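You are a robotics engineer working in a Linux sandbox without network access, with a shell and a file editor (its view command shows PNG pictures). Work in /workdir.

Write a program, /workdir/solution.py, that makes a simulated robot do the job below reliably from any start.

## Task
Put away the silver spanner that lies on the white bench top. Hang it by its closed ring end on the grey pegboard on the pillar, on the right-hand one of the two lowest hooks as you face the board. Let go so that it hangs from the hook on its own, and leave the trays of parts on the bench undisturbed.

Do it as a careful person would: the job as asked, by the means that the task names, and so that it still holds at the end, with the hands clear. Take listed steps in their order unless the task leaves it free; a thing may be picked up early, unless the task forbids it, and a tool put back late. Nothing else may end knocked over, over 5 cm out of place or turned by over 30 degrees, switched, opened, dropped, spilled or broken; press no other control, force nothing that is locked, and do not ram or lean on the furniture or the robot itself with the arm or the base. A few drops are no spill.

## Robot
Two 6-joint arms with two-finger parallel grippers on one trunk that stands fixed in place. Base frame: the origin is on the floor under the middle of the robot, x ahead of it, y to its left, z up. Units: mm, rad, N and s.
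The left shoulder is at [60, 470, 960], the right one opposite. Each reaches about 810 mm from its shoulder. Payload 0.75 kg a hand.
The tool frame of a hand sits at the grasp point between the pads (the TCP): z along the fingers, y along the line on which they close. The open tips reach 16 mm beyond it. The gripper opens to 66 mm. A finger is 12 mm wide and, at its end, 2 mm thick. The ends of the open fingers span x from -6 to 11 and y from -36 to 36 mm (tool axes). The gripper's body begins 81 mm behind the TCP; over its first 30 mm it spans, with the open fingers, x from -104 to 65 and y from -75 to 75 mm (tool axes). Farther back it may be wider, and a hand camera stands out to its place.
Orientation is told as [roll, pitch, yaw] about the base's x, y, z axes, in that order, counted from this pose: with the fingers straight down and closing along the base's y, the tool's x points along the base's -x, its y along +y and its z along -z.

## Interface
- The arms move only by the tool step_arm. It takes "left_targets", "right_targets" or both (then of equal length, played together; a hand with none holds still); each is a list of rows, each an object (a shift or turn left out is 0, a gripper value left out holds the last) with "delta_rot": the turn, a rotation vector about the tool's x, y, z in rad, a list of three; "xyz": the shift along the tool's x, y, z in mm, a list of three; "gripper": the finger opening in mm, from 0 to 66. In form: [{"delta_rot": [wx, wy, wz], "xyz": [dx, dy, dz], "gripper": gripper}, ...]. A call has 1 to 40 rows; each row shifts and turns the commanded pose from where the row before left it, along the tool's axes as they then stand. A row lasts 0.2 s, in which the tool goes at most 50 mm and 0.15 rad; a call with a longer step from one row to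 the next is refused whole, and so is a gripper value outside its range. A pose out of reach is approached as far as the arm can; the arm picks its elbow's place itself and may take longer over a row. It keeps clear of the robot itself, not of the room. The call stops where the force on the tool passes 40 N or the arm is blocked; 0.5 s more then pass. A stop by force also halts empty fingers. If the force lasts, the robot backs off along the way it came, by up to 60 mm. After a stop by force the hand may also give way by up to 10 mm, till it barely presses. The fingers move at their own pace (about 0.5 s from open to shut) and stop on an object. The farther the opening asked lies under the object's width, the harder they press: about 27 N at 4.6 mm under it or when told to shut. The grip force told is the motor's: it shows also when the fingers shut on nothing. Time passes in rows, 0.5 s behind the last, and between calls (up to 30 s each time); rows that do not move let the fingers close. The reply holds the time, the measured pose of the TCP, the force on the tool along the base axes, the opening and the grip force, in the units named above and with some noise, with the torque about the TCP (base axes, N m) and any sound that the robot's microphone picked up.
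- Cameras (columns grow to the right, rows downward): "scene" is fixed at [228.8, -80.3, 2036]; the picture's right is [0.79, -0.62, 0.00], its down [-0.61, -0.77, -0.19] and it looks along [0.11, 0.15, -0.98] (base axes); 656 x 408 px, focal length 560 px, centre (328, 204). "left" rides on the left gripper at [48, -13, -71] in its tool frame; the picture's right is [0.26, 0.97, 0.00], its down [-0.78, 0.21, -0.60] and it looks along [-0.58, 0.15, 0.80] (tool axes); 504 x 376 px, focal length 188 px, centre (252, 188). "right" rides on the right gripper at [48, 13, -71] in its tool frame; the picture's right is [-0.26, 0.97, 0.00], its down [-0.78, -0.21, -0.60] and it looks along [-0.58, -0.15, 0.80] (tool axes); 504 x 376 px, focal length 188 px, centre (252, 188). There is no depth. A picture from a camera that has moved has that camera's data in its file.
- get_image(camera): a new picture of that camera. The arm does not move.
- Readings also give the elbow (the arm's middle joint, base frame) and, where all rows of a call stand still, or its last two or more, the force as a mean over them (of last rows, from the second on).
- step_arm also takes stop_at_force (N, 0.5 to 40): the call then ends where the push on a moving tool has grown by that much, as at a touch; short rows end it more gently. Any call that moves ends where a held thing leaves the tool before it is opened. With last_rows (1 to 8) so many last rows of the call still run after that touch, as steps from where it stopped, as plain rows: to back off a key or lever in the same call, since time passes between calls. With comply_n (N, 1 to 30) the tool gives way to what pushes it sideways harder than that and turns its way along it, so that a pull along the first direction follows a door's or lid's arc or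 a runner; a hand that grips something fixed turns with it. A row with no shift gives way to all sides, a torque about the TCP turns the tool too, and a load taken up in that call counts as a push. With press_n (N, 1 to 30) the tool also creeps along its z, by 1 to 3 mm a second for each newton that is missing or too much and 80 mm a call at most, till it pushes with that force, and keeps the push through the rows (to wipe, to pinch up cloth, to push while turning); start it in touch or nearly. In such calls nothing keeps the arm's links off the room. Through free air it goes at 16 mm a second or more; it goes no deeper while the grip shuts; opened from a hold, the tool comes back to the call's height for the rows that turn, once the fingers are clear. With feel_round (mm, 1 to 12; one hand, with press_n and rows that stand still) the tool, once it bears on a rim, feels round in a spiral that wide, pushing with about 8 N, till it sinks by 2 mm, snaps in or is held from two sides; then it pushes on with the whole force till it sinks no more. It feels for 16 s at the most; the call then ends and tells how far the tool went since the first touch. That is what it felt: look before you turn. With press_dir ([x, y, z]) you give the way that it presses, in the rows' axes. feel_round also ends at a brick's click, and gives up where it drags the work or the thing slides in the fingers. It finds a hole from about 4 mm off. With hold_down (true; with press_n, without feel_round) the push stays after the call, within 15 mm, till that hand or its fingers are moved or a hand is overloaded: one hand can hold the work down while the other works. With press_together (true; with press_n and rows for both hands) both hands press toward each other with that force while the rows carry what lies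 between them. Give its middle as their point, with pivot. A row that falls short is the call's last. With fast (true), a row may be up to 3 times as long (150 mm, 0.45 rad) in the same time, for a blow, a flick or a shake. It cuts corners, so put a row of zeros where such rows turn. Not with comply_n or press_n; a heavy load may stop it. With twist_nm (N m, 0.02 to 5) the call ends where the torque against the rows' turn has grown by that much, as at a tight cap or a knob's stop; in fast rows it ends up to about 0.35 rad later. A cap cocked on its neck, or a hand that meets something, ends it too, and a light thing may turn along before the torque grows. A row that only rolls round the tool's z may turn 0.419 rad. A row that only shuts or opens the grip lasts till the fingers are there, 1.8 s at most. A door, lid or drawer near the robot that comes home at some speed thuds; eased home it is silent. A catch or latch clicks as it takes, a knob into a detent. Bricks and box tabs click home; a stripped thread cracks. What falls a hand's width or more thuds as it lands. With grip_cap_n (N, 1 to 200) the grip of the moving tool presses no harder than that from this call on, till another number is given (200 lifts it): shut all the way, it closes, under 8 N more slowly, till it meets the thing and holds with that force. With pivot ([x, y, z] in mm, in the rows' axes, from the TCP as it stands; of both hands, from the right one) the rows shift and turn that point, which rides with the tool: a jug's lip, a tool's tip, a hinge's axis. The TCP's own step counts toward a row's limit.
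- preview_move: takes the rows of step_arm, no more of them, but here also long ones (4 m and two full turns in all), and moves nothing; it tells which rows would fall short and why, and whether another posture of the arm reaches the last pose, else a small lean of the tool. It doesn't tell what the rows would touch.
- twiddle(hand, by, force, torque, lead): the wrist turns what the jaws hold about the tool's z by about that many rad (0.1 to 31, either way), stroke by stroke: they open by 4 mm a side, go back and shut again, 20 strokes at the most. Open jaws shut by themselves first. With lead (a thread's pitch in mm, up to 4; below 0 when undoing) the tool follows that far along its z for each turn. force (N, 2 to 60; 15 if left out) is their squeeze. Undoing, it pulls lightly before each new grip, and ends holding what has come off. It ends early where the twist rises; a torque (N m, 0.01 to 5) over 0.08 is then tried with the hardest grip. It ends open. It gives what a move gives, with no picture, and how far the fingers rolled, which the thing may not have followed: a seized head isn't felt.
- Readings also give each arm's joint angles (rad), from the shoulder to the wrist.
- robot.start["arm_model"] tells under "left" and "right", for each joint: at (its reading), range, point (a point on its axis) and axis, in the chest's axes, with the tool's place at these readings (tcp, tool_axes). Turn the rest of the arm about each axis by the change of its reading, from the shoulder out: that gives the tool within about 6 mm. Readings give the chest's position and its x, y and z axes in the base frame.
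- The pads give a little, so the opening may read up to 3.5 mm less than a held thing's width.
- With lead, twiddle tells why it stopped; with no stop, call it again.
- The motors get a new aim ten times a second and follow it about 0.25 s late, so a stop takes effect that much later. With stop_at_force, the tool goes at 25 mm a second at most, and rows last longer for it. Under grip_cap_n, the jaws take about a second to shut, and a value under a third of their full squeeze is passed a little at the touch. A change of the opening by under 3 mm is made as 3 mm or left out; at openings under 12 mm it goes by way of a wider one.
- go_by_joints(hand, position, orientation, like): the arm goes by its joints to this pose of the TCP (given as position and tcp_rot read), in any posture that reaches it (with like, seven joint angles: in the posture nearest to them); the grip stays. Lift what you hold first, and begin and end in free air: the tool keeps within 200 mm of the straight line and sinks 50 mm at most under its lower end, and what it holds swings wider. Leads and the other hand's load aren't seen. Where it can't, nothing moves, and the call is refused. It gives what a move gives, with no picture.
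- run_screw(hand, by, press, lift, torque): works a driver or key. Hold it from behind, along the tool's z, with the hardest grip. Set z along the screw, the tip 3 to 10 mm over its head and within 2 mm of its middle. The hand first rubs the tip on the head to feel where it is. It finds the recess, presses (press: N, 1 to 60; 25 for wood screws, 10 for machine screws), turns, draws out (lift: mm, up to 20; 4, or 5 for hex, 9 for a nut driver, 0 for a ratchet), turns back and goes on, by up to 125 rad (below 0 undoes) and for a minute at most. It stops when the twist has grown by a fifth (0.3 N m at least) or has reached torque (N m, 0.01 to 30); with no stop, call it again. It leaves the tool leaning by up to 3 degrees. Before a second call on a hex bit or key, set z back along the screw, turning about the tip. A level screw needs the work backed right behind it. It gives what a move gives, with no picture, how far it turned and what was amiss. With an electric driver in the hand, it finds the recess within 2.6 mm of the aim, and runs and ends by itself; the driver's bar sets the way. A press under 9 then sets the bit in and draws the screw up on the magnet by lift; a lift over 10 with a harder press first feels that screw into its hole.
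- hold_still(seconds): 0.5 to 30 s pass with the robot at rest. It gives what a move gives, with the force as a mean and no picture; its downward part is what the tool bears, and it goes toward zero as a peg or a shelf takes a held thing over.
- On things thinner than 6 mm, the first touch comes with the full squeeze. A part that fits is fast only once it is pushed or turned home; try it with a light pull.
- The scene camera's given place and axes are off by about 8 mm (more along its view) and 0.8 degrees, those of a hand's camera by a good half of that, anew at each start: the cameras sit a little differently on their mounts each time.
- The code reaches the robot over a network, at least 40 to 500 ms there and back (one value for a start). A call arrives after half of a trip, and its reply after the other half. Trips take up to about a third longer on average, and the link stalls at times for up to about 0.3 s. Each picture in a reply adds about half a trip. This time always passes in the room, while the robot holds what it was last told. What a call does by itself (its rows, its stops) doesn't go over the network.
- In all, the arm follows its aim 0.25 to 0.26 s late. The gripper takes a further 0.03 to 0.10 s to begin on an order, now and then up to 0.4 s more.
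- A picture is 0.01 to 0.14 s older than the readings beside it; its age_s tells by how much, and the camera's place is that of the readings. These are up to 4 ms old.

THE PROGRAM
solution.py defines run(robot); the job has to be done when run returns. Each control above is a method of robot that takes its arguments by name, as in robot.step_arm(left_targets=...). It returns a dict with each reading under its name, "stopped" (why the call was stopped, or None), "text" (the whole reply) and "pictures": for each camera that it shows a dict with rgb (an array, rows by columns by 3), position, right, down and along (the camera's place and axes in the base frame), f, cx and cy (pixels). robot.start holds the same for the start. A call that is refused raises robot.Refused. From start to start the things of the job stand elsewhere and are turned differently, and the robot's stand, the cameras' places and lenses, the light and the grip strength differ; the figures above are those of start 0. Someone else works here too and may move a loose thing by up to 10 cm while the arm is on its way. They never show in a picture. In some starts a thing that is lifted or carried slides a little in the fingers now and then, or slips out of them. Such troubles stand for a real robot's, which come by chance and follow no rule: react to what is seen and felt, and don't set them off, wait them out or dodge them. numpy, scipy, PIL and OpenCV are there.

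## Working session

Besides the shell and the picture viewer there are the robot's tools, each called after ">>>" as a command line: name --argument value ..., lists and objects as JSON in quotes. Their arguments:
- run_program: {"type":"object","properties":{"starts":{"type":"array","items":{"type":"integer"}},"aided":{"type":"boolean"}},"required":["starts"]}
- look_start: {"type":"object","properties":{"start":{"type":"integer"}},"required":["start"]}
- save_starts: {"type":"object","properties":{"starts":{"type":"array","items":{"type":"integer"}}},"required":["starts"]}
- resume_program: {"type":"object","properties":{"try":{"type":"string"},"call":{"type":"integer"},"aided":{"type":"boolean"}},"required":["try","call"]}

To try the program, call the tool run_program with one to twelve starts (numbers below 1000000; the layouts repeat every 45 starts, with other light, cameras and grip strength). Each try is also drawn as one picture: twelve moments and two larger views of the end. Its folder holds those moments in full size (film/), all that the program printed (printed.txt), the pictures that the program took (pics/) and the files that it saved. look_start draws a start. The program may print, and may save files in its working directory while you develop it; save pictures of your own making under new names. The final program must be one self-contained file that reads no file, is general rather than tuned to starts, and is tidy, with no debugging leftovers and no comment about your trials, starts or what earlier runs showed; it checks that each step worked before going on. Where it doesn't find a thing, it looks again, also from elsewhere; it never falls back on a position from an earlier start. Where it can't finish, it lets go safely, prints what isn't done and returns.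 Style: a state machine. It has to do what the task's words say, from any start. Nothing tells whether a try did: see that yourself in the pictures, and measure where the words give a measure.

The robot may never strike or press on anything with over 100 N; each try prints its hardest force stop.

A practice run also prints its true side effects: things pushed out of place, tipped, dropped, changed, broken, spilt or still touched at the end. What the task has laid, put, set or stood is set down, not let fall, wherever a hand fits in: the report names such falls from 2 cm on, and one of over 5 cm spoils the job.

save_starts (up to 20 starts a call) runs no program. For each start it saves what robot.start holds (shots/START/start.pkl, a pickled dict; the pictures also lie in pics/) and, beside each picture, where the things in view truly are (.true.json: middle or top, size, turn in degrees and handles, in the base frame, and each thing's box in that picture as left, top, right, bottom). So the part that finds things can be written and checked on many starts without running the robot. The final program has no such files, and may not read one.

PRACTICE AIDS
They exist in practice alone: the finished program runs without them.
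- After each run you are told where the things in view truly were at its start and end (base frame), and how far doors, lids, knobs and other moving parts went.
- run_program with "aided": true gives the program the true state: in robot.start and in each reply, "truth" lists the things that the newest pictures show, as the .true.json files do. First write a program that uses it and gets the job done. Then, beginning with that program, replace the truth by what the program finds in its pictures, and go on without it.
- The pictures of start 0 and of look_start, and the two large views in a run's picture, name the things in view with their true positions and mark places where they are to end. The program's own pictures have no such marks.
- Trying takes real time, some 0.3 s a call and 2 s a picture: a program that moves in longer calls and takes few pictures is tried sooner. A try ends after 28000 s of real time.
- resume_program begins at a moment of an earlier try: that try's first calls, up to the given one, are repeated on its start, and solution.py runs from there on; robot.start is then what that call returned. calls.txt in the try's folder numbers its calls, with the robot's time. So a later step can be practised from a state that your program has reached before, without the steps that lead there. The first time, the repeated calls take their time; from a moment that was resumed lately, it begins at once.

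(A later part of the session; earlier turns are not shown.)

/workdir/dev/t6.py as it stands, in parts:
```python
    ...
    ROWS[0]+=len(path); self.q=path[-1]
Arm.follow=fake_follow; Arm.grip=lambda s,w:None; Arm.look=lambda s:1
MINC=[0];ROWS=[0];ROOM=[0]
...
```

```bash
cd /workdir && sed -i 's/^Arm.follow=fake_follow;/Arm.settle=lambda s:None; Arm.follow=fake_follow;/' dev/t6.py; python3 dev/grasps.py 26; awk '/== hand_over/{f=1} f' runs/026_start18/log.txt | cut -c1-210 | awk '/== find_sp/{exit} {print}'
```

```text
026_start18 lean -5 roll 2.6 w 13.3 ok 34s spot [ 5.7 -0.5 17.3] along [ 5.9 -0.5  1.4] skew 1 ring ahead False 804.0
026_start29 lean -15 roll -0.7 w 13.7 SLIP 3s spot [9.9 3.4 7.9] along [14.1 -4.  -6.4] skew 4 ring ahead True 804.0
026_start29 lean -15 roll -1.6 w 13.7 SLIP 15s spot [ 1.1 -2.4 15.4] along [ 3.9  2.4 -1.5] skew 0 ring ahead True 804.0
026_start29 lean -0 roll -0.6 w 13.7 ok 31s spot [ 7.9  0.5 10.6] along [10.4 -0.6 -5.4] skew 1 ring ahead True 804.0
026_start5 lean -5 roll 0.4 w 13.7 ok 34s spot [ 5.  -2.  13.8] along [ 6.3 -2.  -2.1] skew 0 ring ahead False 804.0
026_start8 lean -25 roll 3.6 w 13.0 SLIP 3s spot [ 2.6 -2.  22.5] along [11.8  0.1  5.2] skew 22 ring ahead False 804.0
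026_start8 lean -20 roll 2.1 w 13.6 SLIP 6s spot [-3.8 -2.7 21.2] along [16.8 -1.5  2.1] skew 7 ring ahead False 804.0
026_start8 lean -15 roll 1.8 w 13.0 ok 49s spot [-0.2 -1.2 23.3] along [13.5 -0.3  5.8] skew 6 ring ahead False 804.0
[141] == hand_over
[143]    grip left 48 47.9
[148]   mv l 23 [  89.   78. 1199.] err [0.9 0.7 0.1] [ 0.1 -0.4 -0.2] q [ 1.79 -0.45  2.01 -1.06  0.67 -0.65] lag [-4.  0.  3. -0.  2. -7.] F [-0.  2.  4.] w 47.9
[156]   mv r 38 [  88.  -16. 1164.] err [ 0.6 -5.7  9.3] [ 1.   0.1 -0. ] q [ 1.54 -0.17  2.3  -0.02 -0.95  1.55] lag [-3. 27. -3.  0. 14. -1.] F [-0. 16. -1.] w 13.3
[156] look 12 left hand_over [96.0, -12.0, 1186.0] 179.0 110
[156]    find_held [ 105.   -54.1 1175.8] -159 [0.47 0.67 0.53 0.2 ] ring off [  9.3 -21.3   1.3] ang 21.77
[156]    find_held [ 105.1  -54.4 1175.7] -160 [0.47 0.67 0.53 0.2 ] ring off [  9.6 -22.1   1.2] ang 21.46
[162]   mv l 16 [ 105.  -11. 1187.] err [-1.6 -0.5 -2.3] [ 0.1  0.5 -0.2] q [ 1.85 -0.01  1.7  -1.42  0.99 -0.2 ] lag [-2.  1. 17. 11. -7. -2.] F [ 5. 12. -5.] w 47.9
[162] look 13 left hand_over [96.0, -13.0, 1186.0] 179.0 110
[162]    find_held [  93.6  -14.7 1180.5] 179 [0.5  0.72 0.36 0.42] ring off [-6.3 11.2  1.3] ang 21.75
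[166]   mv l 16 [ 127.  -15. 1181.] err [ 0.2 -3.6 -7.8] [ 1.1 -0.4 -0. ] q [ 1.61 -0.15  1.89 -1.41  0.38 -0.29] lag [ 0. 36.  1.  6.  2. -7.] F [-3. -9. -2.] w 47.9
[167]   mv l 3 [ 127.  -15. 1181.] err [-1.  -1.2  1.1] [-0.3 -0.2 -0.2] q [ 1.61 -0.17  1.89 -1.43  0.38 -0.26] lag [ 1. 38. -0. -7. -1.  8.] F [ -2. -15.   3.] w 47.9
[167] look 14 left hand_over [96.0, -14.0, 1186.0] 179.0 110
[167]    find_held [  94.   -16.6 1181.5] 179 [0.53 0.58 0.5  0.51] ring off [ 0.4 -1.5  0.6] ang 3.33
[169]    grip left 0 9.9
[171]    grip right 40 40.1
[174]   mv r 10 [  81.  -97. 1146.] err [ 0.3 -1.5  2.7] [ 0.6  0.  -0. ] q [ 1.57 -0.36  2.6   0.01 -1.06  1.54] lag [-4. 21. -3.  0.  9. -1.] F [ 3. 15. -1.] w 40.1
[174] == go_to_hook
[180]   mv r 27 [ 250. -260. 1130.] err [-0.2 -2.1 -1.9] [-0.4  0.2 -0.3] q [ 1.52 -0.5   2.18  1.94 -1.48  1.66] lag [-1. 19. 14.  4.  5. -3.] F [-0.  0. -8.] w 40.1
[180] look 15 left go_to_hook [96.0, -13.0, 1186.0] 180.0 111
[180]    find_held [  95.1  -18.3 1186.2] -178 [0.55 0.69 0.53 0.11] ring off [2.4 0.8 1.5] ang 4.54
[185]   mv l 21 [ 158.  146. 1167.] err [-0.8  2.6  1.4] [-0.9  0.7  0.1] q [ 1.72 -0.22  1.64 -0.8   1.57 -0.88] lag [ -3.  24.  22.   4. -12.   5.] F [ 1. -3. -7.] w 9.9
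[189]   mv l 17 [ 259.  196. 1248.] err [-1.7 -0.7 -0.8] [-0.2  0.7  0.1] q [ 1.48 -0.32  1.6  -1.02  1.48 -1.93] lag [ 2. 27. 15.  7.  4.  8.] F [-1. -4. -5.] w 9.9
[189] == thread
[189] look 16 left thread [239.0, 200.0, 1231.0] 174.0 140
[189]    find_held [ 233.6  192.8 1226.1] 178 [ 0.61  0.55  0.69 -0.02] ring off [-0.9  0.   0.5] ang 2.58
[189]    see_ring stage 0 err [-2.7  1.8 -3.6] aside 4.49 wire 54.88 inhand [44.1  0.9 16.2] [-0.95  0.02 -0.32] drift [-1.  -3.6  2.5]
[192]   mv l 8 [ 285.  190. 1237.] err [ 0.1  0.7 -0.3] [ 0.1 -0.  -0.4] q [ 1.35 -0.28  1.57 -0.91  1.39 -1.97] lag [-0. -2. 21.  2. -3.  2.] F [-4.  9. -9.] w 9.9
[192] look 17 left thread [265.0, 194.0, 1222.0] 177.0 144
[192]    find_held [ 259.9  188.  1216.7] -180 [ 0.61  0.55  0.7  -0.  ] ring off [-0.7  0.5  0.5] ang 2.43
[192]    see_ring stage 1 err [-3.6 -0.5  0.3] aside 3.02 wire 26.66 inhand [44.1  0.5 15.2] [-0.95  0.02 -0.3 ] drift [-0.1 -3.2  1.6]
[194]   mv l 4 [ 286.  190. 1236.] err [-0.  -0.8  0.9] [0.  0.2 0.2] q [ 1.33 -0.29  1.57 -0.87  1.37 -1.97] lag [ 0. 31. 11.  4.  5.  1.] F [-1. -2. -6.] w 9.9
[194] look 18 left thread [266.0, 193.0, 1222.0] 177.0 146
[194]    find_held [ 260.7  184.7 1218.4] -178 [ 0.62  0.64  0.68 -0.07] ring off [ 0.6 -0.3 -0.2] ang 1.45
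[194]    see_ring stage 1 err [-0.6 -1.9 -1. ] aside 2.2 wire 23.99 inhand [44.2  0.7 15.8] [-0.95  0.04 -0.31] drift [-0.6 -3.5  2.4]
[196]   mv l 4 [ 292.  191. 1225.] err [-1.2  0.1  0.5] [-0.2  0.   0.2] q [ 1.31 -0.32  1.64 -0.87  1.3  -1.96] lag [ 5. 31.  0.  2. 10.  7.] F [  1. -13.   9.] w 9.9
[196] look 19 left thread [270.0, 194.0, 1211.0] 176.0 145
[196]    find_held [ 265.5  187.7 1206.3] -180 [0.62 0.57 0.69 0.02] ring off [-0.7  0.3  0.4] ang 1.06
[196]    see_ring stage 2 err [-3.9 -1.2  0.2] aside 3.52 wire 14.02 inhand [44.2  0.5 15. ] [-0.95  0.02 -0.3 ] drift [-0.3 -2.9  2.3]
[198]   mv l 3 [ 292.  191. 1226.] err [ 1.3 -2.9  1. ] [-0.1 -0.6 -0.3] q [ 1.29 -0.31  1.63 -0.86  1.28 -1.97] lag [ 6.  3. 18. -7.  0.  9.] F [ -4.  10. -11.] w 9.9
[198] look 20 left thread [273.0, 191.0, 1212.0] 176.0 145
[198]    find_held [ 268.3  183.6 1207.3] -178 [ 0.64  0.65  0.71 -0.04] ring off [0.1 0.2 0.2] ang 1.25
[198]    see_ring stage 2 err [-1.  -4.3  1.3] aside 4.29 wire 13.77 inhand [44.3  0.4 15. ] [-0.95  0.04 -0.29] drift [-0.2 -2.8  2. ]
[200]   mv l 3 [ 292.  191. 1225.] err [-0.8  0.3 -2.1] [0.2 0.3 0.4] q [ 1.29 -0.33  1.65 -0.83  1.28 -1.98] lag [ 9. 33.  2. -7.  8. 16.] F [  2. -14.   8.] w 9.9
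[200] look 21 left thread [271.0, 195.0, 1208.0] 176.0 146
[200]    find_held [ 265.9  187.  1204.4] -179 [ 0.61  0.65  0.66 -0.06] ring off [ 0.4 -0.3 -0.4] ang 0.94
[200]    see_ring stage 2 err [-1.8 -1.1 -4.1] aside 3.71 wire 9.55 inhand [44.3  0.6 15.6] [-0.95  0.04 -0.31] drift [-0.5 -2.9  2.7]
[202]   mv l 3 [ 292.  192. 1226.] err [1.4 4.1 2.9] [ 0.5 -0.   0.1] q [ 1.29 -0.33  1.64 -0.85  1.29 -2.  ] lag [ 1. 27. 11. 12.  0. -2.] F [-0. -5. -2.] w 9.9
[202] look 22 left thread [273.0, 200.0, 1214.0] 175.0 145
[202]    find_held [ 268.2  194.8 1208.5] 178 [ 0.61  0.51  0.71 -0.02] ring off [-1.5  0.6  0.8] ang 2.93
[202]    see_ring stage 2 err [-1.8  3.4  3.4] aside 3.37 wire 15.68 inhand [44.1  0.4 13.8] [-0.96 -0.   -0.28] drift [-0.5 -3.2  2.4]
[205]   mv l 5 [ 293.  189. 1226.] err [-1.7 -1.  -2.5] [-0.4  0.7 -0. ] q [ 1.29 -0.31  1.62 -0.82  1.29 -1.95] lag [ 2.  2. 16.  3. -2.  3.] F [ -2.  10. -12.] w 9.9
[205] look 23 left thread [270.0, 190.0, 1209.0] 179.0 147
[205]    find_held [ 265.1  182.1 1205.6] -176 [ 0.6   0.66  0.65 -0.01] ring off [ 1.6 -0.6 -0.9] ang 3.2
[205]    see_ring stage 2 err [-1.8 -3.3 -4.7] aside 5.13 wire 9.73 inhand [44.3  0.6 15.7] [-0.95  0.04 -0.31] drift [-0.1 -2.5  2.6]
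[207]   mv l 6 [ 292.  192. 1226.] err [1.6 0.9 3.2] [-0.6 -0.5 -0.1] q [ 1.29 -0.33  1.64 -0.86  1.27 -1.98] lag [-3. 27.  3. 11. -2.  0.] F [ 2. -8.  3.] w 9.9
[207] look 24 left thread [274.0, 197.0, 1214.0] 176.0 144
[207]    find_held [ 268.8  190.3 1209.1] 180 [0.63 0.57 0.72 0.01] ring off [-0.9  0.3  0.5] ang 1.73
[207]    see_ring stage 2 err [-1.   0.8  3.9] aside 1.31 wire 15.44 inhand [44.2  0.5 14.7] [-0.96  0.02 -0.29] drift [-0.5 -3.   2.2]
[209]   mv l 4 [ 292.  190. 1225.] err [ 0.8 -0.7 -0.5] [ 0.1  0.1 -0.1] q [ 1.29 -0.31  1.62 -0.84  1.29 -1.97] lag [-1.  3. 14.  5. -7. -4.] F [ -2.  11. -11.] w 9.9
[209] look 25 left thread [272.0, 193.0, 1210.0] 177.0 146
[209]    find_held [ 267.3  184.5 1206.2] -178 [ 0.62  0.62  0.68 -0.01] ring off [ 0.8 -0.3 -0.4] ang 1.62
[209]    see_ring stage 2 err [-0.5 -2.7 -1.8] aside 3.02 wire 10.56 inhand [44.3  0.6 15.6] [-0.95  0.04 -0.31] drift [-0.4 -2.8  2.1]
[211]   mv l 3 [ 296.  192. 1218.] err [-0.2 -0.  -0.3] [ 0.3 -0.2  0.3] q [ 1.28 -0.32  1.67 -0.86  1.26 -1.97] lag [ 4. 32.  1.  4.  6.  5.] F [  1. -13.   8.] w 9.9
[211] look 26 left thread [276.0, 195.0, 1203.0] 176.0 144
[211]    find_held [ 270.5  189.1 1198. ] 179 [ 0.62  0.55  0.71 -0.03] ring off [-0.8  0.3  0.4] ang 1.6
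[211]    see_ring stage 3 err [-3.2 -1.2 -0.6] aside 3.27 wire 5.6 inhand [44.2  0.5 14.7] [-0.96  0.02 -0.29] drift [-0.1 -2.7  2. ]
[213]   mv l 3 [ 297.  191. 1218.] err [-1.   0.5 -0.7] [ 0.2 -0.3 -0.4] q [ 1.28 -0.32  1.66 -0.84  1.26 -1.96] lag [  2.  -3.  24.   1. -13.  -1.] F [ -2.   9. -11.] w 9.9
[213] look 27 left thread [275.0, 194.0, 1203.0] 177.0 145
[213]    find_held [ 270.   185.9 1199.3] -178 [ 0.6   0.6   0.66 -0.03] ring off [ 1.1 -0.5 -0.6] ang 2.22
[213]    see_ring stage 3 err [-2.  -1.8 -2.4] aside 3.37 wire 4.11 inhand [44.3  0.8 16.1] [-0.95  0.04 -0.31] drift [ 0.1 -2.6  2.5]
[215]   mv l 4 [ 300.  192. 1213.] err [-0.7  1.4  1.9] [-0.  -0.3  0.2] q [ 1.28 -0.32  1.68 -0.88  1.26 -1.96] lag [ 4. -0.  3.  5.  3.  4.] F [-1. -0.  6.] w 9.9
[215] look 28 left thread [278.0, 196.0, 1199.0] 176.0 144
[215]    find_held [ 273.6  190.6 1194.4] 180 [0.63 0.54 0.73 0.01] ring off [-1.   0.5  0.5] ang 1.92
[215]    see_ring stage 4 err [-4.2  0.6  2.3] aside 2.58 wire 2.63 inhand [44.2  0.5 14.9] [-0.95  0.02 -0.3 ] drift [ 0.4 -2.7  1.9]
[215] PRINT Trouble in thread: the ring has caught on the hook.
[215] == recover
[217]    grip left 0 9.9
[218]    grip right 48 48.3
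[220]   mv l 4 [ 300.  191. 1212.] err [-1.1  1.2  0.7] [0.1 0.  0.1] q [ 1.27 -0.32  1.67 -0.84  1.26 -1.95] lag [ 2.  1. 13.  4.  4. -4.] F [-6.  8. -8.] w 9.9
[221]   mv l 3 [ 297.  191. 1218.] err [ 0.4  1.5 -1.5] [-0.1 -0.   0.4] q [ 1.28 -0.32  1.66 -0.85  1.27 -1.95] lag [-2.  1. 22.  2. -7.  9.] F [ -0.   8. -11.] w 9.9
[223]   mv l 3 [ 293.  191. 1225.] err [ 1.5  1.7 -1.7] [-0.2  0.1  0.3] q [ 1.28 -0.32  1.63 -0.85  1.29 -1.96] lag [ -8.  -1.  23.   6. -14.   5.] F [ -1.   9. -11.] w 9.9
[224]   mv l 4 [ 287.  191. 1237.] err [ 0.7  1.6 -0.7] [ 0.1 -0.   0.6] q [ 1.31 -0.31  1.58 -0.86  1.35 -1.97] lag [-2.  4. 15.  6. -0.  7.] F [ -0.  11. -12.] w 9.9
[227]   mv l 7 [ 260.  190. 1250.] err [ 1.4  2.7 -0.7] [0.1 0.1 0.4] q [ 1.45 -0.33  1.6  -0.97  1.42 -1.91] lag [-7. 24.  8. 13. -6. -4.] F [  4. -10.   6.] w 9.9
[227] == go_to_hook
[227] look 29 left go_to_hook [243.0, 196.0, 1233.0] 178.0 141
[227]    find_held [ 237.1  187.7 1229.4] -177 [ 0.61  0.63  0.66 -0.02] ring off [ 1.4 -0.7 -0.6] ang 2.32
[228]   mv l 2 [ 259.  192. 1249.] err [0.2 2.4 1.1] [-0.1 -0.1  0.5] q [ 1.47 -0.33  1.61 -1.01  1.44 -1.91] lag [-0.  1.  2.  7.  1.  4.] F [ 3. -1.  5.] w 9.9
[228] == thread
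[228] look 30 left thread [241.0, 198.0, 1234.0] 177.0 139
[228]    find_held [ 236.   191.3 1228.9] -180 [0.62 0.56 0.7  0.02] ring off [-1.5  0.7  0.8] ang 2.33
[228]    see_ring stage 0 err [-1.2  2.9  0.9] aside 3.0 wire 56.62 inhand [44.4  0.5 14.7] [-0.96  0.02 -0.29] drift [-1.5 -3.5  2.5]
[231]   mv l 8 [ 285.  190. 1237.] err [ 0.5  1.2 -1.6] [ 0.3 -0.1 -0.1] q [ 1.32 -0.31  1.59 -0.85  1.35 -1.99] lag [-3. -3. 22.  3. -6.  1.] F [ -6.  10. -10.] w 9.9
[231] look 31 left thread [266.0, 194.0, 1219.0] 177.0 142
[231]    find_held [ 260.7  188.  1214.5] -179 [ 0.61  0.5   0.71 -0.  ] ring off [-1.7  0.5  1.8] ang 3.53
[231]    see_ring stage 1 err [-3.7 -0.  -0.3] aside 3.42 wire 26.28 inhand [44.8  0.5 12.2] [-0.97  0.02 -0.24] drift [-0.7 -3.1  2.1]
[234]   mv l 6 [ 286.  190. 1237.] err [-1.4 -1.9 -2. ] [0.4 0.  0. ] q [ 1.29 -0.3   1.56 -0.77  1.34 -2.03] lag [ 5.  3. 23. -3. -0.  7.] F [ -4.   8. -10.] w 9.9
[234] look 32 left thread [264.0, 192.0, 1220.0] 177.0 145
[234]    find_held [ 259.   183.2 1216.3] -178 [0.62 0.61 0.68 0.02] ring off [ 0.6 -0.3 -0.3] ang 1.65
[234]    see_ring stage 1 err [-2.2 -3.5 -3.9] aside 5.21 wire 22.81 inhand [45.   0.6 12.9] [-0.97  0.05 -0.25] drift [-0.8 -3.1  3.2]
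[236]   mv l 4 [ 292.  192. 1226.] err [ 0.4  0.4 -0.1] [0.3 0.2 0.2] q [ 1.26 -0.32  1.61 -0.76  1.28 -2.05] lag [ 4. 30.  0. -1.  7.  3.] F [  1. -13.  10.] w 9.9
[236] look 33 left thread [272.0, 196.0, 1210.0] 175.0 144
[236]    find_held [ 266.8  188.8 1206.3] -180 [ 0.63  0.56  0.72 -0.04] ring off [-0.8  0.5  0.5] ang 1.51
[236]    see_ring stage 2 err [-2.6 -0.3 -0.1] aside 2.35 wire 12.91 inhand [44.9  0.3 11.9] [-0.97  0.04 -0.23] drift [-0.3 -3.   2.7]
[238]   mv l 3 [ 293.  191. 1226.] err [0.5 0.5 3.1] [-0.4 -0.2  0.1] q [ 1.24 -0.33  1.6  -0.74  1.27 -2.05] lag [ 2. 27. 16. -3.  6.  3.] F [-2. -3. -6.] w 9.9
[238] look 34 left thread [273.0, 195.0, 1214.0] 176.0 145
[238]    find_held [ 267.5  186.5 1210.3] -178 [0.64 0.6  0.71 0.02] ring off [ 0.6 -0.4 -0.4] ang 1.1
[238]    see_ring stage 2 err [-0.1 -1.   1.6] aside 1.21 wire 13.06 inhand [44.9  0.6 12.8] [-0.97  0.05 -0.25] drift [-0.8 -2.7  3.1]
[240]   mv l 4 [ 296.  192. 1219.] err [ 0.  -0.6 -0.3] [-0.   0.  -0.2] q [ 1.24 -0.34  1.65 -0.75  1.23 -2.05] lag [ 1. 31.  0.  7.  3.  0.] F [  2. -12.  10.] w 9.9
[240] look 35 left thread [276.0, 196.0, 1203.0] 175.0 144
[240]    find_held [ 270.3  186.4 1200. ] -179 [0.62 0.64 0.67 0.02] ring off [-0.1  0.1  0.2] ang 0.71
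[240]    see_ring stage 3 err [-2.4 -1.9 -0.7] aside 3.1 wire 5.11 inhand [45.   0.5 12.6] [-0.97  0.06 -0.24] drift [-0.3 -2.5  3.1]
[242]   mv l 3 [ 296.  193. 1219.] err [-0.4 -0.2 -2. ] [-0.   0.  -0.2] q [ 1.23 -0.34  1.65 -0.74  1.24 -2.06] lag [  2.  -6.  25.  -2. -11.   5.] F [ -5.  10. -11.] w 9.9
[242] look 36 left thread [275.0, 196.0, 1202.0] 174.0 145
[242]    find_held [ 270.3  188.  1197.9] -179 [0.62 0.6  0.68 0.06] ring off [-0.6  0.4  0.5] ang 1.18
[242]    see_ring stage 3 err [-2.7 -1.6 -1.9] aside 3.65 wire 4.83 inhand [45.   0.3 11.7] [-0.97  0.05 -0.22] drift [-0.4 -2.   2.7]
[244]   mv l 3 [ 300.  193. 1213.] err [ 0.2 -0.7  0.7] [-0.1  0.   0. ] q [ 1.2  -0.34  1.65 -0.71  1.21 -2.07] lag [ 2. 33. -4. -2.  6.  3.] F [  3. -12.   8.] w 9.9
[244] look 37 left thread [280.0, 196.0, 1198.0] 175.0 146
[244]    find_held [ 274.5  190.3 1194.1] 179 [0.64 0.49 0.75 0.03] ring off [-0.4  0.3  0.2] ang 2.07
[244]    see_ring stage 4 err [-2.1 -1.4  0.3] aside 2.27 wire 2.28 inhand [44.8  0.2 11.2] [-0.97  0.02 -0.22] drift [ 0.1 -2.   2.5]
[247]   mv l 9 [ 308.  191. 1201.] err [0.8 0.2 0.5] [-0.3  0.3 -0.2] q [ 1.23 -0.36  1.77 -0.86  1.11 -1.93] lag [ -9.  29.  -2.  16.  -1. -12.] F [  4. -13.   8.] w 9.9
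[247] look 38 left thread [290.0, 193.0, 1184.0] 177.0 139
[247]    find_held [ 285.3  185.1 1180.3] -176 [0.63 0.62 0.69 0.02] ring off [ 0.6 -0.3 -0. ] ang 2.17
[247]    see_ring stage 5 err [-0.2 -1.1  0.1] aside 1.08 wire 1.1 inhand [45.1  0.4 11.8] [-0.97  0.05 -0.22] drift [ 0.1 -2.1  1.7]
[252]   mv l 23 [ 324.  193. 1185.] err [-0.3  0.8  1.4] [-0.7  0.2 -0.4] q [ 1.26 -0.39  2.04 -1.34  0.97 -1.61] lag [-6. 22.  2. 11. -6. -3.] F [  2. -12.   5.] w 9.9
[252] look 39 left thread [312.0, 195.0, 1162.0] 173.0 121
[252]    find_held [ 308.1  188.7 1158.1] -177 [ 0.54  0.54  0.59 -0.  ] ring off [-0.5  0.3  0.1] ang 0.86
[252]    see_ring stage 6 err [-4.4  0.3  1.4] aside 3.18 wire 2.31 inhand [45.2  0.2 11.2] [-0.98  0.05 -0.21] drift [ 2.3 -2.1  0.8]
[254]   mv l 3 [ 326.  193. 1184.] err [ 0.9 -1.   0.2] [-0.2 -0.  -0. ] q [ 1.25 -0.38  2.03 -1.33  0.96 -1.63] lag [-0.  1. 13. -4.  2.  7.] F [-5. 10. -6.] w 9.5
[254] look 40 left thread [315.0, 193.0, 1160.0] 172.0 120
[254]    find_held [ 311.8  188.7 1155.6] 180 [0.51 0.44 0.6  0.01] ring off [-1.4  0.6  0.5] ang 2.06
[254]    see_ring stage 6 err [-2.3 -1.8 -0.4] aside 2.87 wire 2.27 inhand [45.3 -0.1  9.6] [-0.98  0.03 -0.19] drift [ 2.5 -1.8  0.9]
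[259]   mv l 18 [ 349.  192. 1178.] err [ 0.8  0.1 -1.8] [-0.1  0.3  0.1] q [ 1.19 -0.32  2.18 -1.79  0.92 -1.25] lag [ 0.  0.  1.  8. -4. -1.] F [-1. -1.  5.] w 9.2
[259] look 41 left thread [347.0, 191.0, 1148.0] 170.0 100
[259]    find_held [ 344.4  190.4 1144.4] 179 [0.42 0.4  0.45 0.18] ring off [-2.8  0.6  0.8] ang 6.44
[259]    find_held [ 344.4  190.4 1144.4] 179 [0.42 0.4  0.45 0.18] ring off [-2.8  0.6  0.8] ang 6.43
[259]    see_ring stage 7 err [-3.9 -3.4 -3. ] aside 5.92 wire 4.68 inhand [46.   0.1  6.7] [-0.99 -0.   -0.13] drift [3.4 1.5 1.5]
[263]   mv l 9 [ 350.  193. 1178.] err [-0.5 -1.6 -1.3] [ 0.5 -0.2 -0.4] q [ 1.13 -0.39  2.2  -1.76  0.73 -1.27] lag [  3.  33.   3. -10.   1.   2.] F [  4. -12.   0.] w 4.1
[263] look 42 left thread [343.0, 192.0, 1151.0] 177.0 98
[263]    find_held [ 339.3  190.3 1149.3] 179 [0.22 0.36 0.18 0.01] ring off [ 5.6 -0.5  1.6] ang 6.53
[263]    find_held [ 342.7  183.3 1167.2] -163 [0.28 0.28 0.3  0.13] ring off [25.9  5.6 10.3] ang 22.48
[263] PRINT Trouble in thread: the spanner is not to be seen in the left hand.
[263] == recover
[265]    grip left 0 4.1
[267]   mv l 3 [ 349.  192. 1177.] err [ 0.5 -2.  -1. ] [-0.5  0.3 -0.2] q [ 1.14 -0.38  2.19 -1.77  0.76 -1.24] lag [-2.  3. 13.  2. -8.  9.] F [-6. 14. -6.] w 4.4
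[271]   mv l 18 [ 326.  192. 1184.] err [ 1.4 -0.3  3. ] [-0.1 -0.5 -0.1] q [ 1.18 -0.43  2.02 -1.17  0.81 -1.72] lag [-5. 31. 10. -8. -8.  1.] F [ 8. -7. -5.] w 4.1
[276]   mv l 20 [ 310.  192. 1200.] err [ 3.4 -0.8 -1.6] [ 0.3 -0.6 -0. ] q [ 1.12 -0.39  1.78 -0.67  1.   -2.07] lag [ -4.   3.  21. -12. -17.   2.] F [ 2.  6. -8.] w 4.1
[279]   mv l 9 [ 303.  192. 1211.] err [ 4.  -1.3 -4.7] [ 0.4 -0.1  0.2] q [ 1.09 -0.35  1.66 -0.51  1.12 -2.16] lag [ -4.   6.  24.  -8. -16.   4.] F [  1.   7. -15.] w 4.1
[280]   mv l 4 [ 299.  192. 1217.] err [ 3.  -0.4 -4.7] [0.5 0.1 0.5] q [ 1.11 -0.35  1.64 -0.52  1.15 -2.15] lag [-6. 38. 23. -9. -8. 10.] F [  9.  -4. -13.] w 4.1
[282]   mv l 4 [ 295.  192. 1224.] err [ 3.3  0.5 -4.4] [0.4 0.4 0.7] q [ 1.12 -0.35  1.61 -0.51  1.18 -2.15] lag [-10.  38.  20.  -3.  -5.   9.] F [  6.  -5. -11.] w 3.7
[284]   mv l 5 [ 289.  192. 1236.] err [ 0.1  0.7 -0.5] [ 0.3 -0.5 -0.1] q [ 1.15 -0.36  1.57 -0.53  1.22 -2.16] lag [ 1. 27. 23. -4. -8.  2.] F [ 3. -2. -8.] w 0.3
[286]   mv l 7 [ 262.  192. 1249.] err [ 0.5  1.  -0.6] [-0.3  0.1  0. ] q [ 1.3  -0.4   1.59 -0.67  1.28 -2.05] lag [ -6.  25.   8.   9. -11.  -3.] F [  6. -11.   9.] w 0.3
[286] == go_to_hook
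[286] PRINT Trouble in go_to_hook: the left hand has lost the spanner.
[286] == recover
[287]    grip left 0 0.3
[289]    grip left 48 47.6
```

```bash
cd /workdir && wc -l src/*.py && cat src/p0_head.py src/p4_arm.py
```

```text
   93 src/p0_head.py
  105 src/p1_vision.py
  147 src/p2_spanner.py
  123 src/p3_board.py
  223 src/p4_arm.py
  149 src/p5_room.py
  442 src/p6_job.py
 1282 total
"""Hang the spanner from the bench on the lower right hook of the pegboard.

The right hand picks the spanner up and passes it to the left hand, which holds it so that its
camera looks through the ring. The board's holes tell that camera where the hook is.
Units: mm, rad, N. Rotation matrices hold a frame's axes as columns.
"""
import contextlib
import itertools
from collections import Counter, namedtuple

import cv2
import numpy as np
from scipy import ndimage
from scipy.linalg import block_diag
from scipy.optimize import least_squares, minimize
from scipy.sparse.csgraph import dijkstra
from scipy.spatial import cKDTree
from scipy.spatial.distance import cdist
from scipy.spatial.transform import Rotation

X, Y, Z = np.eye(3)
DEG = np.pi / 180


# ---------------------------------------------------------------- geometry

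def norm(v):
    return float(np.linalg.norm(v))


def unit(v):
    return np.asarray(v, float) / norm(v)


def turn(vector):
    return cv2.Rodrigues(np.asarray(vector, float))[0]


def turn_vector(R):
    return Rotation.from_matrix(R).as_rotvec()


def frame(z, x):
    """Axes with this z, and x as near to the given one as may be."""
    z = unit(z)
    x = unit(x - z * np.dot(x, z))
    return np.column_stack([x, np.cross(z, x), z])


class Pose:
    """A place and axes; `a @ b` chains poses, `a @ points` carries points."""

    def __init__(self, p, R=np.eye(3)):
        self.p, self.R = np.array(p, float), np.array(R, float)

    def __matmul__(self, other):
        if isinstance(other, Pose):
            return Pose(self.p + self.R @ other.p, self.R @ other.R)
        return self.p + np.asarray(other, float) @ self.R.T

    def inverse(self):
        return Pose(-self.R.T @ self.p, self.R.T)

    def shifted(self, by):
        return Pose(self.p + by, self.R)

    def toward(self, other, share):
        w = turn_vector(self.R.T @ other.R)
        return Pose(self.p + share * (other.p - self.p), self.R @ turn(share * w))

    def angle_to(self, other):
        return norm(turn_vector(self.R.T @ other.R))

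    def gap(self, other, lever):
        """Shift and turn from another pose to this one, the turn as a way at the end of a lever."""
        return np.r_[self.p - other.p, lever * turn_vector(self.R @ other.R.T)]

    def nudged(self, by, lever):
        """Shifted and turned along its own axes, the turn given as a way at the end of a lever."""
        return self @ Pose(by[:3], turn(by[3:] / lever))


FINGERS_DOWN = np.diag([-1.0, 1.0, -1.0])


def from_rpy(rpy):
    return Rotation.from_euler("xyz", rpy).as_matrix() @ FINGERS_DOWN


def to_rpy(R):
    return Rotation.from_matrix(R @ FINGERS_DOWN).as_euler("xyz")


# ---------------------------------------------------------------- the arms

class Trouble(Exception):
    """A step did not work out."""


class FellShort(Trouble):
    """An arm did not follow its rows to their end."""


# Balls (x, y, z, radius) that cover a hand, in its tool frame.
HAND_BALLS = np.array([[4, 28, 5, 12], [4, -28, 5, 12], [0, 38, -40, 25], [0, -38, -40, 25], [0, 50, -95, 28],
                       [0, -50, -95, 28], [50, 0, -90, 28], [-72, 0, -110, 34], [0, 0, -140, 48], [0, 0, -200, 52]])


class Arm:
    """One arm: its kinematics, its camera, and moves that allow for the friction in its joints.

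    Joint angles are as the motors read them; the true ones differ by `offsets`. A joint comes to
    rest a little off its command, by an amount that depends on the way it last turned. Both
    amounts are learned from the readings and taken off the following commands.
    """
    MOVING = [0, 1, 3, 4, 5, 6]

    def __init__(self, robot, hand, squeeze):
        self.robot, self.hand, self.squeeze = robot, hand, squeeze
        model = robot.start["arm_model"][hand]
        point, at = np.array(model["point"]), model["at"]
        self.side = np.sign(model["axis"][0][2])
        self.shoulder = point[1] + robot.start["chest position"]
        self.upper = turn(-Y * at[1]) @ turn(-Z * self.side * at[0]) @ (point[3] - point[1]) * [1, 0, 1]
        self.fore = norm(point[5] - point[3])
        self.reach = norm(model["tcp"] - point[5])
        self.low, self.high = np.array(model["range"])[self.MOVING].T
        self.offsets = np.zeros(6)
        self.lag_up = np.array([-4, 0, -10, -6, -5, -4]) / 1000
        self.lag_down = np.array([4, 40, 10, 6, 8, 4]) / 1000
        self.load = None
        self.read(robot.start)
        self.command, self.aim = self.chain(self.q)[1], self.q
        picture = robot.start["pictures"][hand]
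        self.given_mount = self.command.inverse() @ camera_of(picture)
        self.mount = true_mount(View(picture), self.given_mount)

    def chain(self, angles):
        """The elbow's place and the tool's pose."""
        R = turn(Z * self.side * angles[0]) @ turn(Y * angles[1])
        elbow = self.shoulder + R @ self.upper
        R = R @ turn(Y * angles[2])
        wrist = elbow + R[:, 2] * self.fore
        R = R @ turn(Z * self.side * angles[3]) @ turn(Y * angles[4]) @ turn(Z * self.side * angles[5])
        return elbow, Pose(wrist + R[:, 2] * self.reach, R)

    def forward(self, q):
        return self.chain(q + self.offsets)[1]

    @property
    def pose(self):
        return self.forward(self.q)

    def postures(self, pose):
        """All joint angles within the limits that give a pose."""
        w = pose.p - pose.R[:, 2] * self.reach - self.shoulder
        upper = norm(self.upper)
        bend = (w @ w - upper ** 2 - self.fore ** 2) / (2 * upper * self.fore)
        if abs(bend) >= 1:
            return []
        bend, crank = np.arccos(bend), np.arctan2(self.upper[0], self.upper[2])
        swing = np.arctan2(w[1], w[0])
        lift = (np.arctan2(norm(w[:2]), w[2]) - crank
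                - np.arctan2(self.fore * np.sin(bend), upper + self.fore * np.cos(bend)))
        W = (turn(Z * swing) @ turn(Y * (lift + bend + crank))).T @ pose.R
        found = [np.array([self.side * swing, lift, bend + crank,
                           self.side * np.arctan2(s * W[1, 2], s * W[0, 2]),
                           s * np.arccos(np.clip(W[2, 2], -1, 1)),
                           self.side * np.arctan2(s * W[2, 1], -s * W[2, 0])]) - self.offsets for s in (1, -1)]
        return [q for q in found if self.leeway(q) > 0.04]

    def leeway(self, q):
        """How far the nearest joint is from its limit."""
        return float(np.minimum(q - self.low, self.high - q).min())

    def strain(self, q):
        """How awkward a posture is: a stretched elbow, a straight wrist, a joint near its limit."""
        return (np.maximum(0, [(1.15 - q[2]) / 0.1, (0.4 - abs(q[4])) / 0.15, (0.4 - self.leeway(q)) / 0.15]) ** 2).sum()

    def balls(self, q):
        """Middles and radii of balls that cover the arm, from the upper arm to the hand and what that holds."""
        elbow, tool = self.chain(q + self.offsets)
        wrist = tool.p - tool.R[:, 2] * self.reach
        middles = [(self.shoulder + elbow) / 2, *np.linspace(elbow, wrist, 5)[:4], *(tool @ HAND_BALLS[:, :3])]
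        radii = [45, 55, 45, 40, 45, *HAND_BALLS[:, 3]]
        if self.load:
            middles += list(tool @ self.load @ np.outer([-76, -40, 40, 74], X))
            radii += [15] * 4
        return np.array(middles), np.array(radii)

    def own_clearance(self, q, middles, radii):
        """How far the hand keeps from the arm's base and upper arm, and the wrist from above the shoulder."""
        own = np.array([self.shoulder - 50 * Z, self.shoulder, (self.shoulder + middles[0]) / 2, middles[0]])
        gaps = cdist(middles[5:], own) - radii[5:, None] - [85, 65, 45, 45]
        ahead = (turn(Y * q[1]) @ self.upper)[0] + self.fore * np.sin(q[1] + q[2])
        return min(gaps.min(), ahead - 45)

    def angles_at(self, pose, near):
        """The joint angles behind a pose reading, which is steadier than their own readings."""
        return least_squares(lambda q: np.r_[self.chain(q)[1].gap(pose, 200), 10 * (q - near)], near).x

    def read(self, reply):
        hand = self.hand
        pose = Pose(reply[hand + "_position"], from_rpy(reply[hand + "_tcp_rot"]))
        self.q = self.angles_at(pose, np.array(reply[hand + "_joint angles"])[self.MOVING])
        self.width = reply[hand + "_gripper_width"]
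        self.force = np.array(reply[hand + "_ft_force"])

    def look(self):
        picture = self.robot.get_image(camera=self.hand)["pictures"][self.hand]
        self.q = self.angles_at(camera_of(picture) @ self.given_mount.inverse(), self.q)
        return View(picture, self.pose @ self.mount)

    def looking(self, eye, target, up, dip):
        """The tool's pose with its camera at `eye` and the target some degrees under the line of the fingers."""
        R = frame(target - eye, up) @ turn(Y * dip * DEG)
        return Pose(eye - R @ self.mount.p, R)

    def settle(self):
        """Make the present pose the commanded one, from which the next rows count."""
        self.command, self.aim = self.chain(self.q)[1], self.q
        with contextlib.suppress(self.robot.Refused):
            self.read(self.robot.go_by_joints(hand=self.hand, position=self.command.p.tolist(),
                                              orientation=to_rpy(self.command.R).tolist(),
                                              like=np.insert(self.q, 2, 0).tolist()))

    def send(self, rows, **options):
        for first in range(0, len(rows), 40):
            try:
                reply = self.robot.step_arm(**{self.hand + "_targets": rows[first:first + 40]}, **options)
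            except self.robot.Refused as why:
                self.settle()
                raise Trouble(f"a move of the {self.hand} arm was refused: {why}")
            self.read(reply)
            if reply["stopped"]:
                self.settle()
                raise Trouble(f"the {self.hand} arm was {reply['stopped']}")
            if f"{self.hand} hand out of reach" in reply["text"]:
                break
        else:
            if norm(self.chain(self.q)[1].gap(self.command, 300)) < 65:
                return
        self.settle()
        raise FellShort(f"the {self.hand} arm fell short of its aim")

    def follow(self, path, learn=True):
        """Run through a list of joint angles, one to a row."""
        rows, last, lag = [], self.q, np.clip(self.q - self.aim, self.lag_up, self.lag_down)
        way = np.zeros(6)
        for q, ahead in zip(path, path[1:] + path[-1:]):
            moves = np.abs(ahead - last) > 0.0015
            way = np.where(moves, np.sign(ahead - last), way)
            lag = np.where(moves, np.where(way > 0, self.lag_up, self.lag_down), lag)
            last = np.where(moves, q, last)
            self.aim = np.clip(q - lag, self.low + 0.01, self.high - 0.01)
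            goal, begin = self.chain(self.aim)[1], self.command
            parts = int(max(norm(goal.p - begin.p) / 48, begin.angle_to(goal) / 0.145)) + 1
            for part in range(1, parts + 1):
                reached = begin.toward(goal, part / parts)
                step = self.command.inverse() @ reached
                rows.append({"xyz": step.p.tolist(), "delta_rot": turn_vector(step.R).tolist()})
                self.command = reached
        before = self.q
        self.send(rows + [{}])
        if learn and np.abs(self.q - path[-1]).max() < 0.1:
            miss = np.clip(self.q - path[-1], -0.03, 0.03) * (way != 0)
            moved = np.abs(self.q - before) > 0.02
            self.lag_up += miss * np.where(way > 0, 1, 0.3 * moved)
            self.lag_down += miss * np.where(way < 0, 1, 0.3 * moved)
            self.lag_up = np.minimum(self.lag_up, self.lag_down)

    @staticmethod
    def eased(rows):
        """Shares of the way for a move that begins and ends gently."""
        rows = int(np.ceil(rows * 1.5)) + 1
        return (1 - np.cos(np.pi * np.arange(1, rows + 1) / rows)) / 2

    def swing(self, goal, speed=38):
        """Go to these joint angles, turning all joints together; the speed is in mm a row."""
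        way = [self.forward(q) for q in np.linspace(self.q, goal, 9)]
        length = sum(max(norm(b.p - a.p), 300 * a.angle_to(b)) for a, b in zip(way, way[1:]))
        length = max(length, 200 * np.abs(goal - self.q).max())
        self.follow([self.q + (goal - self.q) * share for share in self.eased(length / speed)])
        if np.abs(self.q - goal).max() > 0.15:
            raise FellShort(f"the {self.hand} arm came to another posture")

    def trace(self, poses, q):
        """Joint angles through a list of poses without a jump from q on, or None."""
        path = [q]
        for pose in poses:
            near = [q for q in self.postures(pose) if np.abs(q - path[-1]).max() < 0.7]
            if not near:
                return None
            path += near
        return path[1:]

    def move(self, goal, speed=25, within=None, learn=True):
        """Go straight to a pose; with `within`, correct until the reading is that near to it."""
        for _ in range(4):
            here = self.pose
            length = max(norm(goal.p - here.p), 300 * here.angle_to(goal))
            path = self.trace([here.toward(goal, share) for share in self.eased(length / speed)], self.q)
            if path is None:
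                raise Trouble(f"the {self.hand} arm cannot go straight to {goal.p.round()}")
            self.follow(path, learn)
            if within is None or norm(goal.p - self.pose.p) < within:
                break

    def ease_off(self):
        """Stop pressing on what the hand touches."""
        self.follow([self.q], learn=False)

    def grip(self, width):
        self.send([{"gripper": float(width)}, {}, {}], grip_cap_n=self.squeeze)
```

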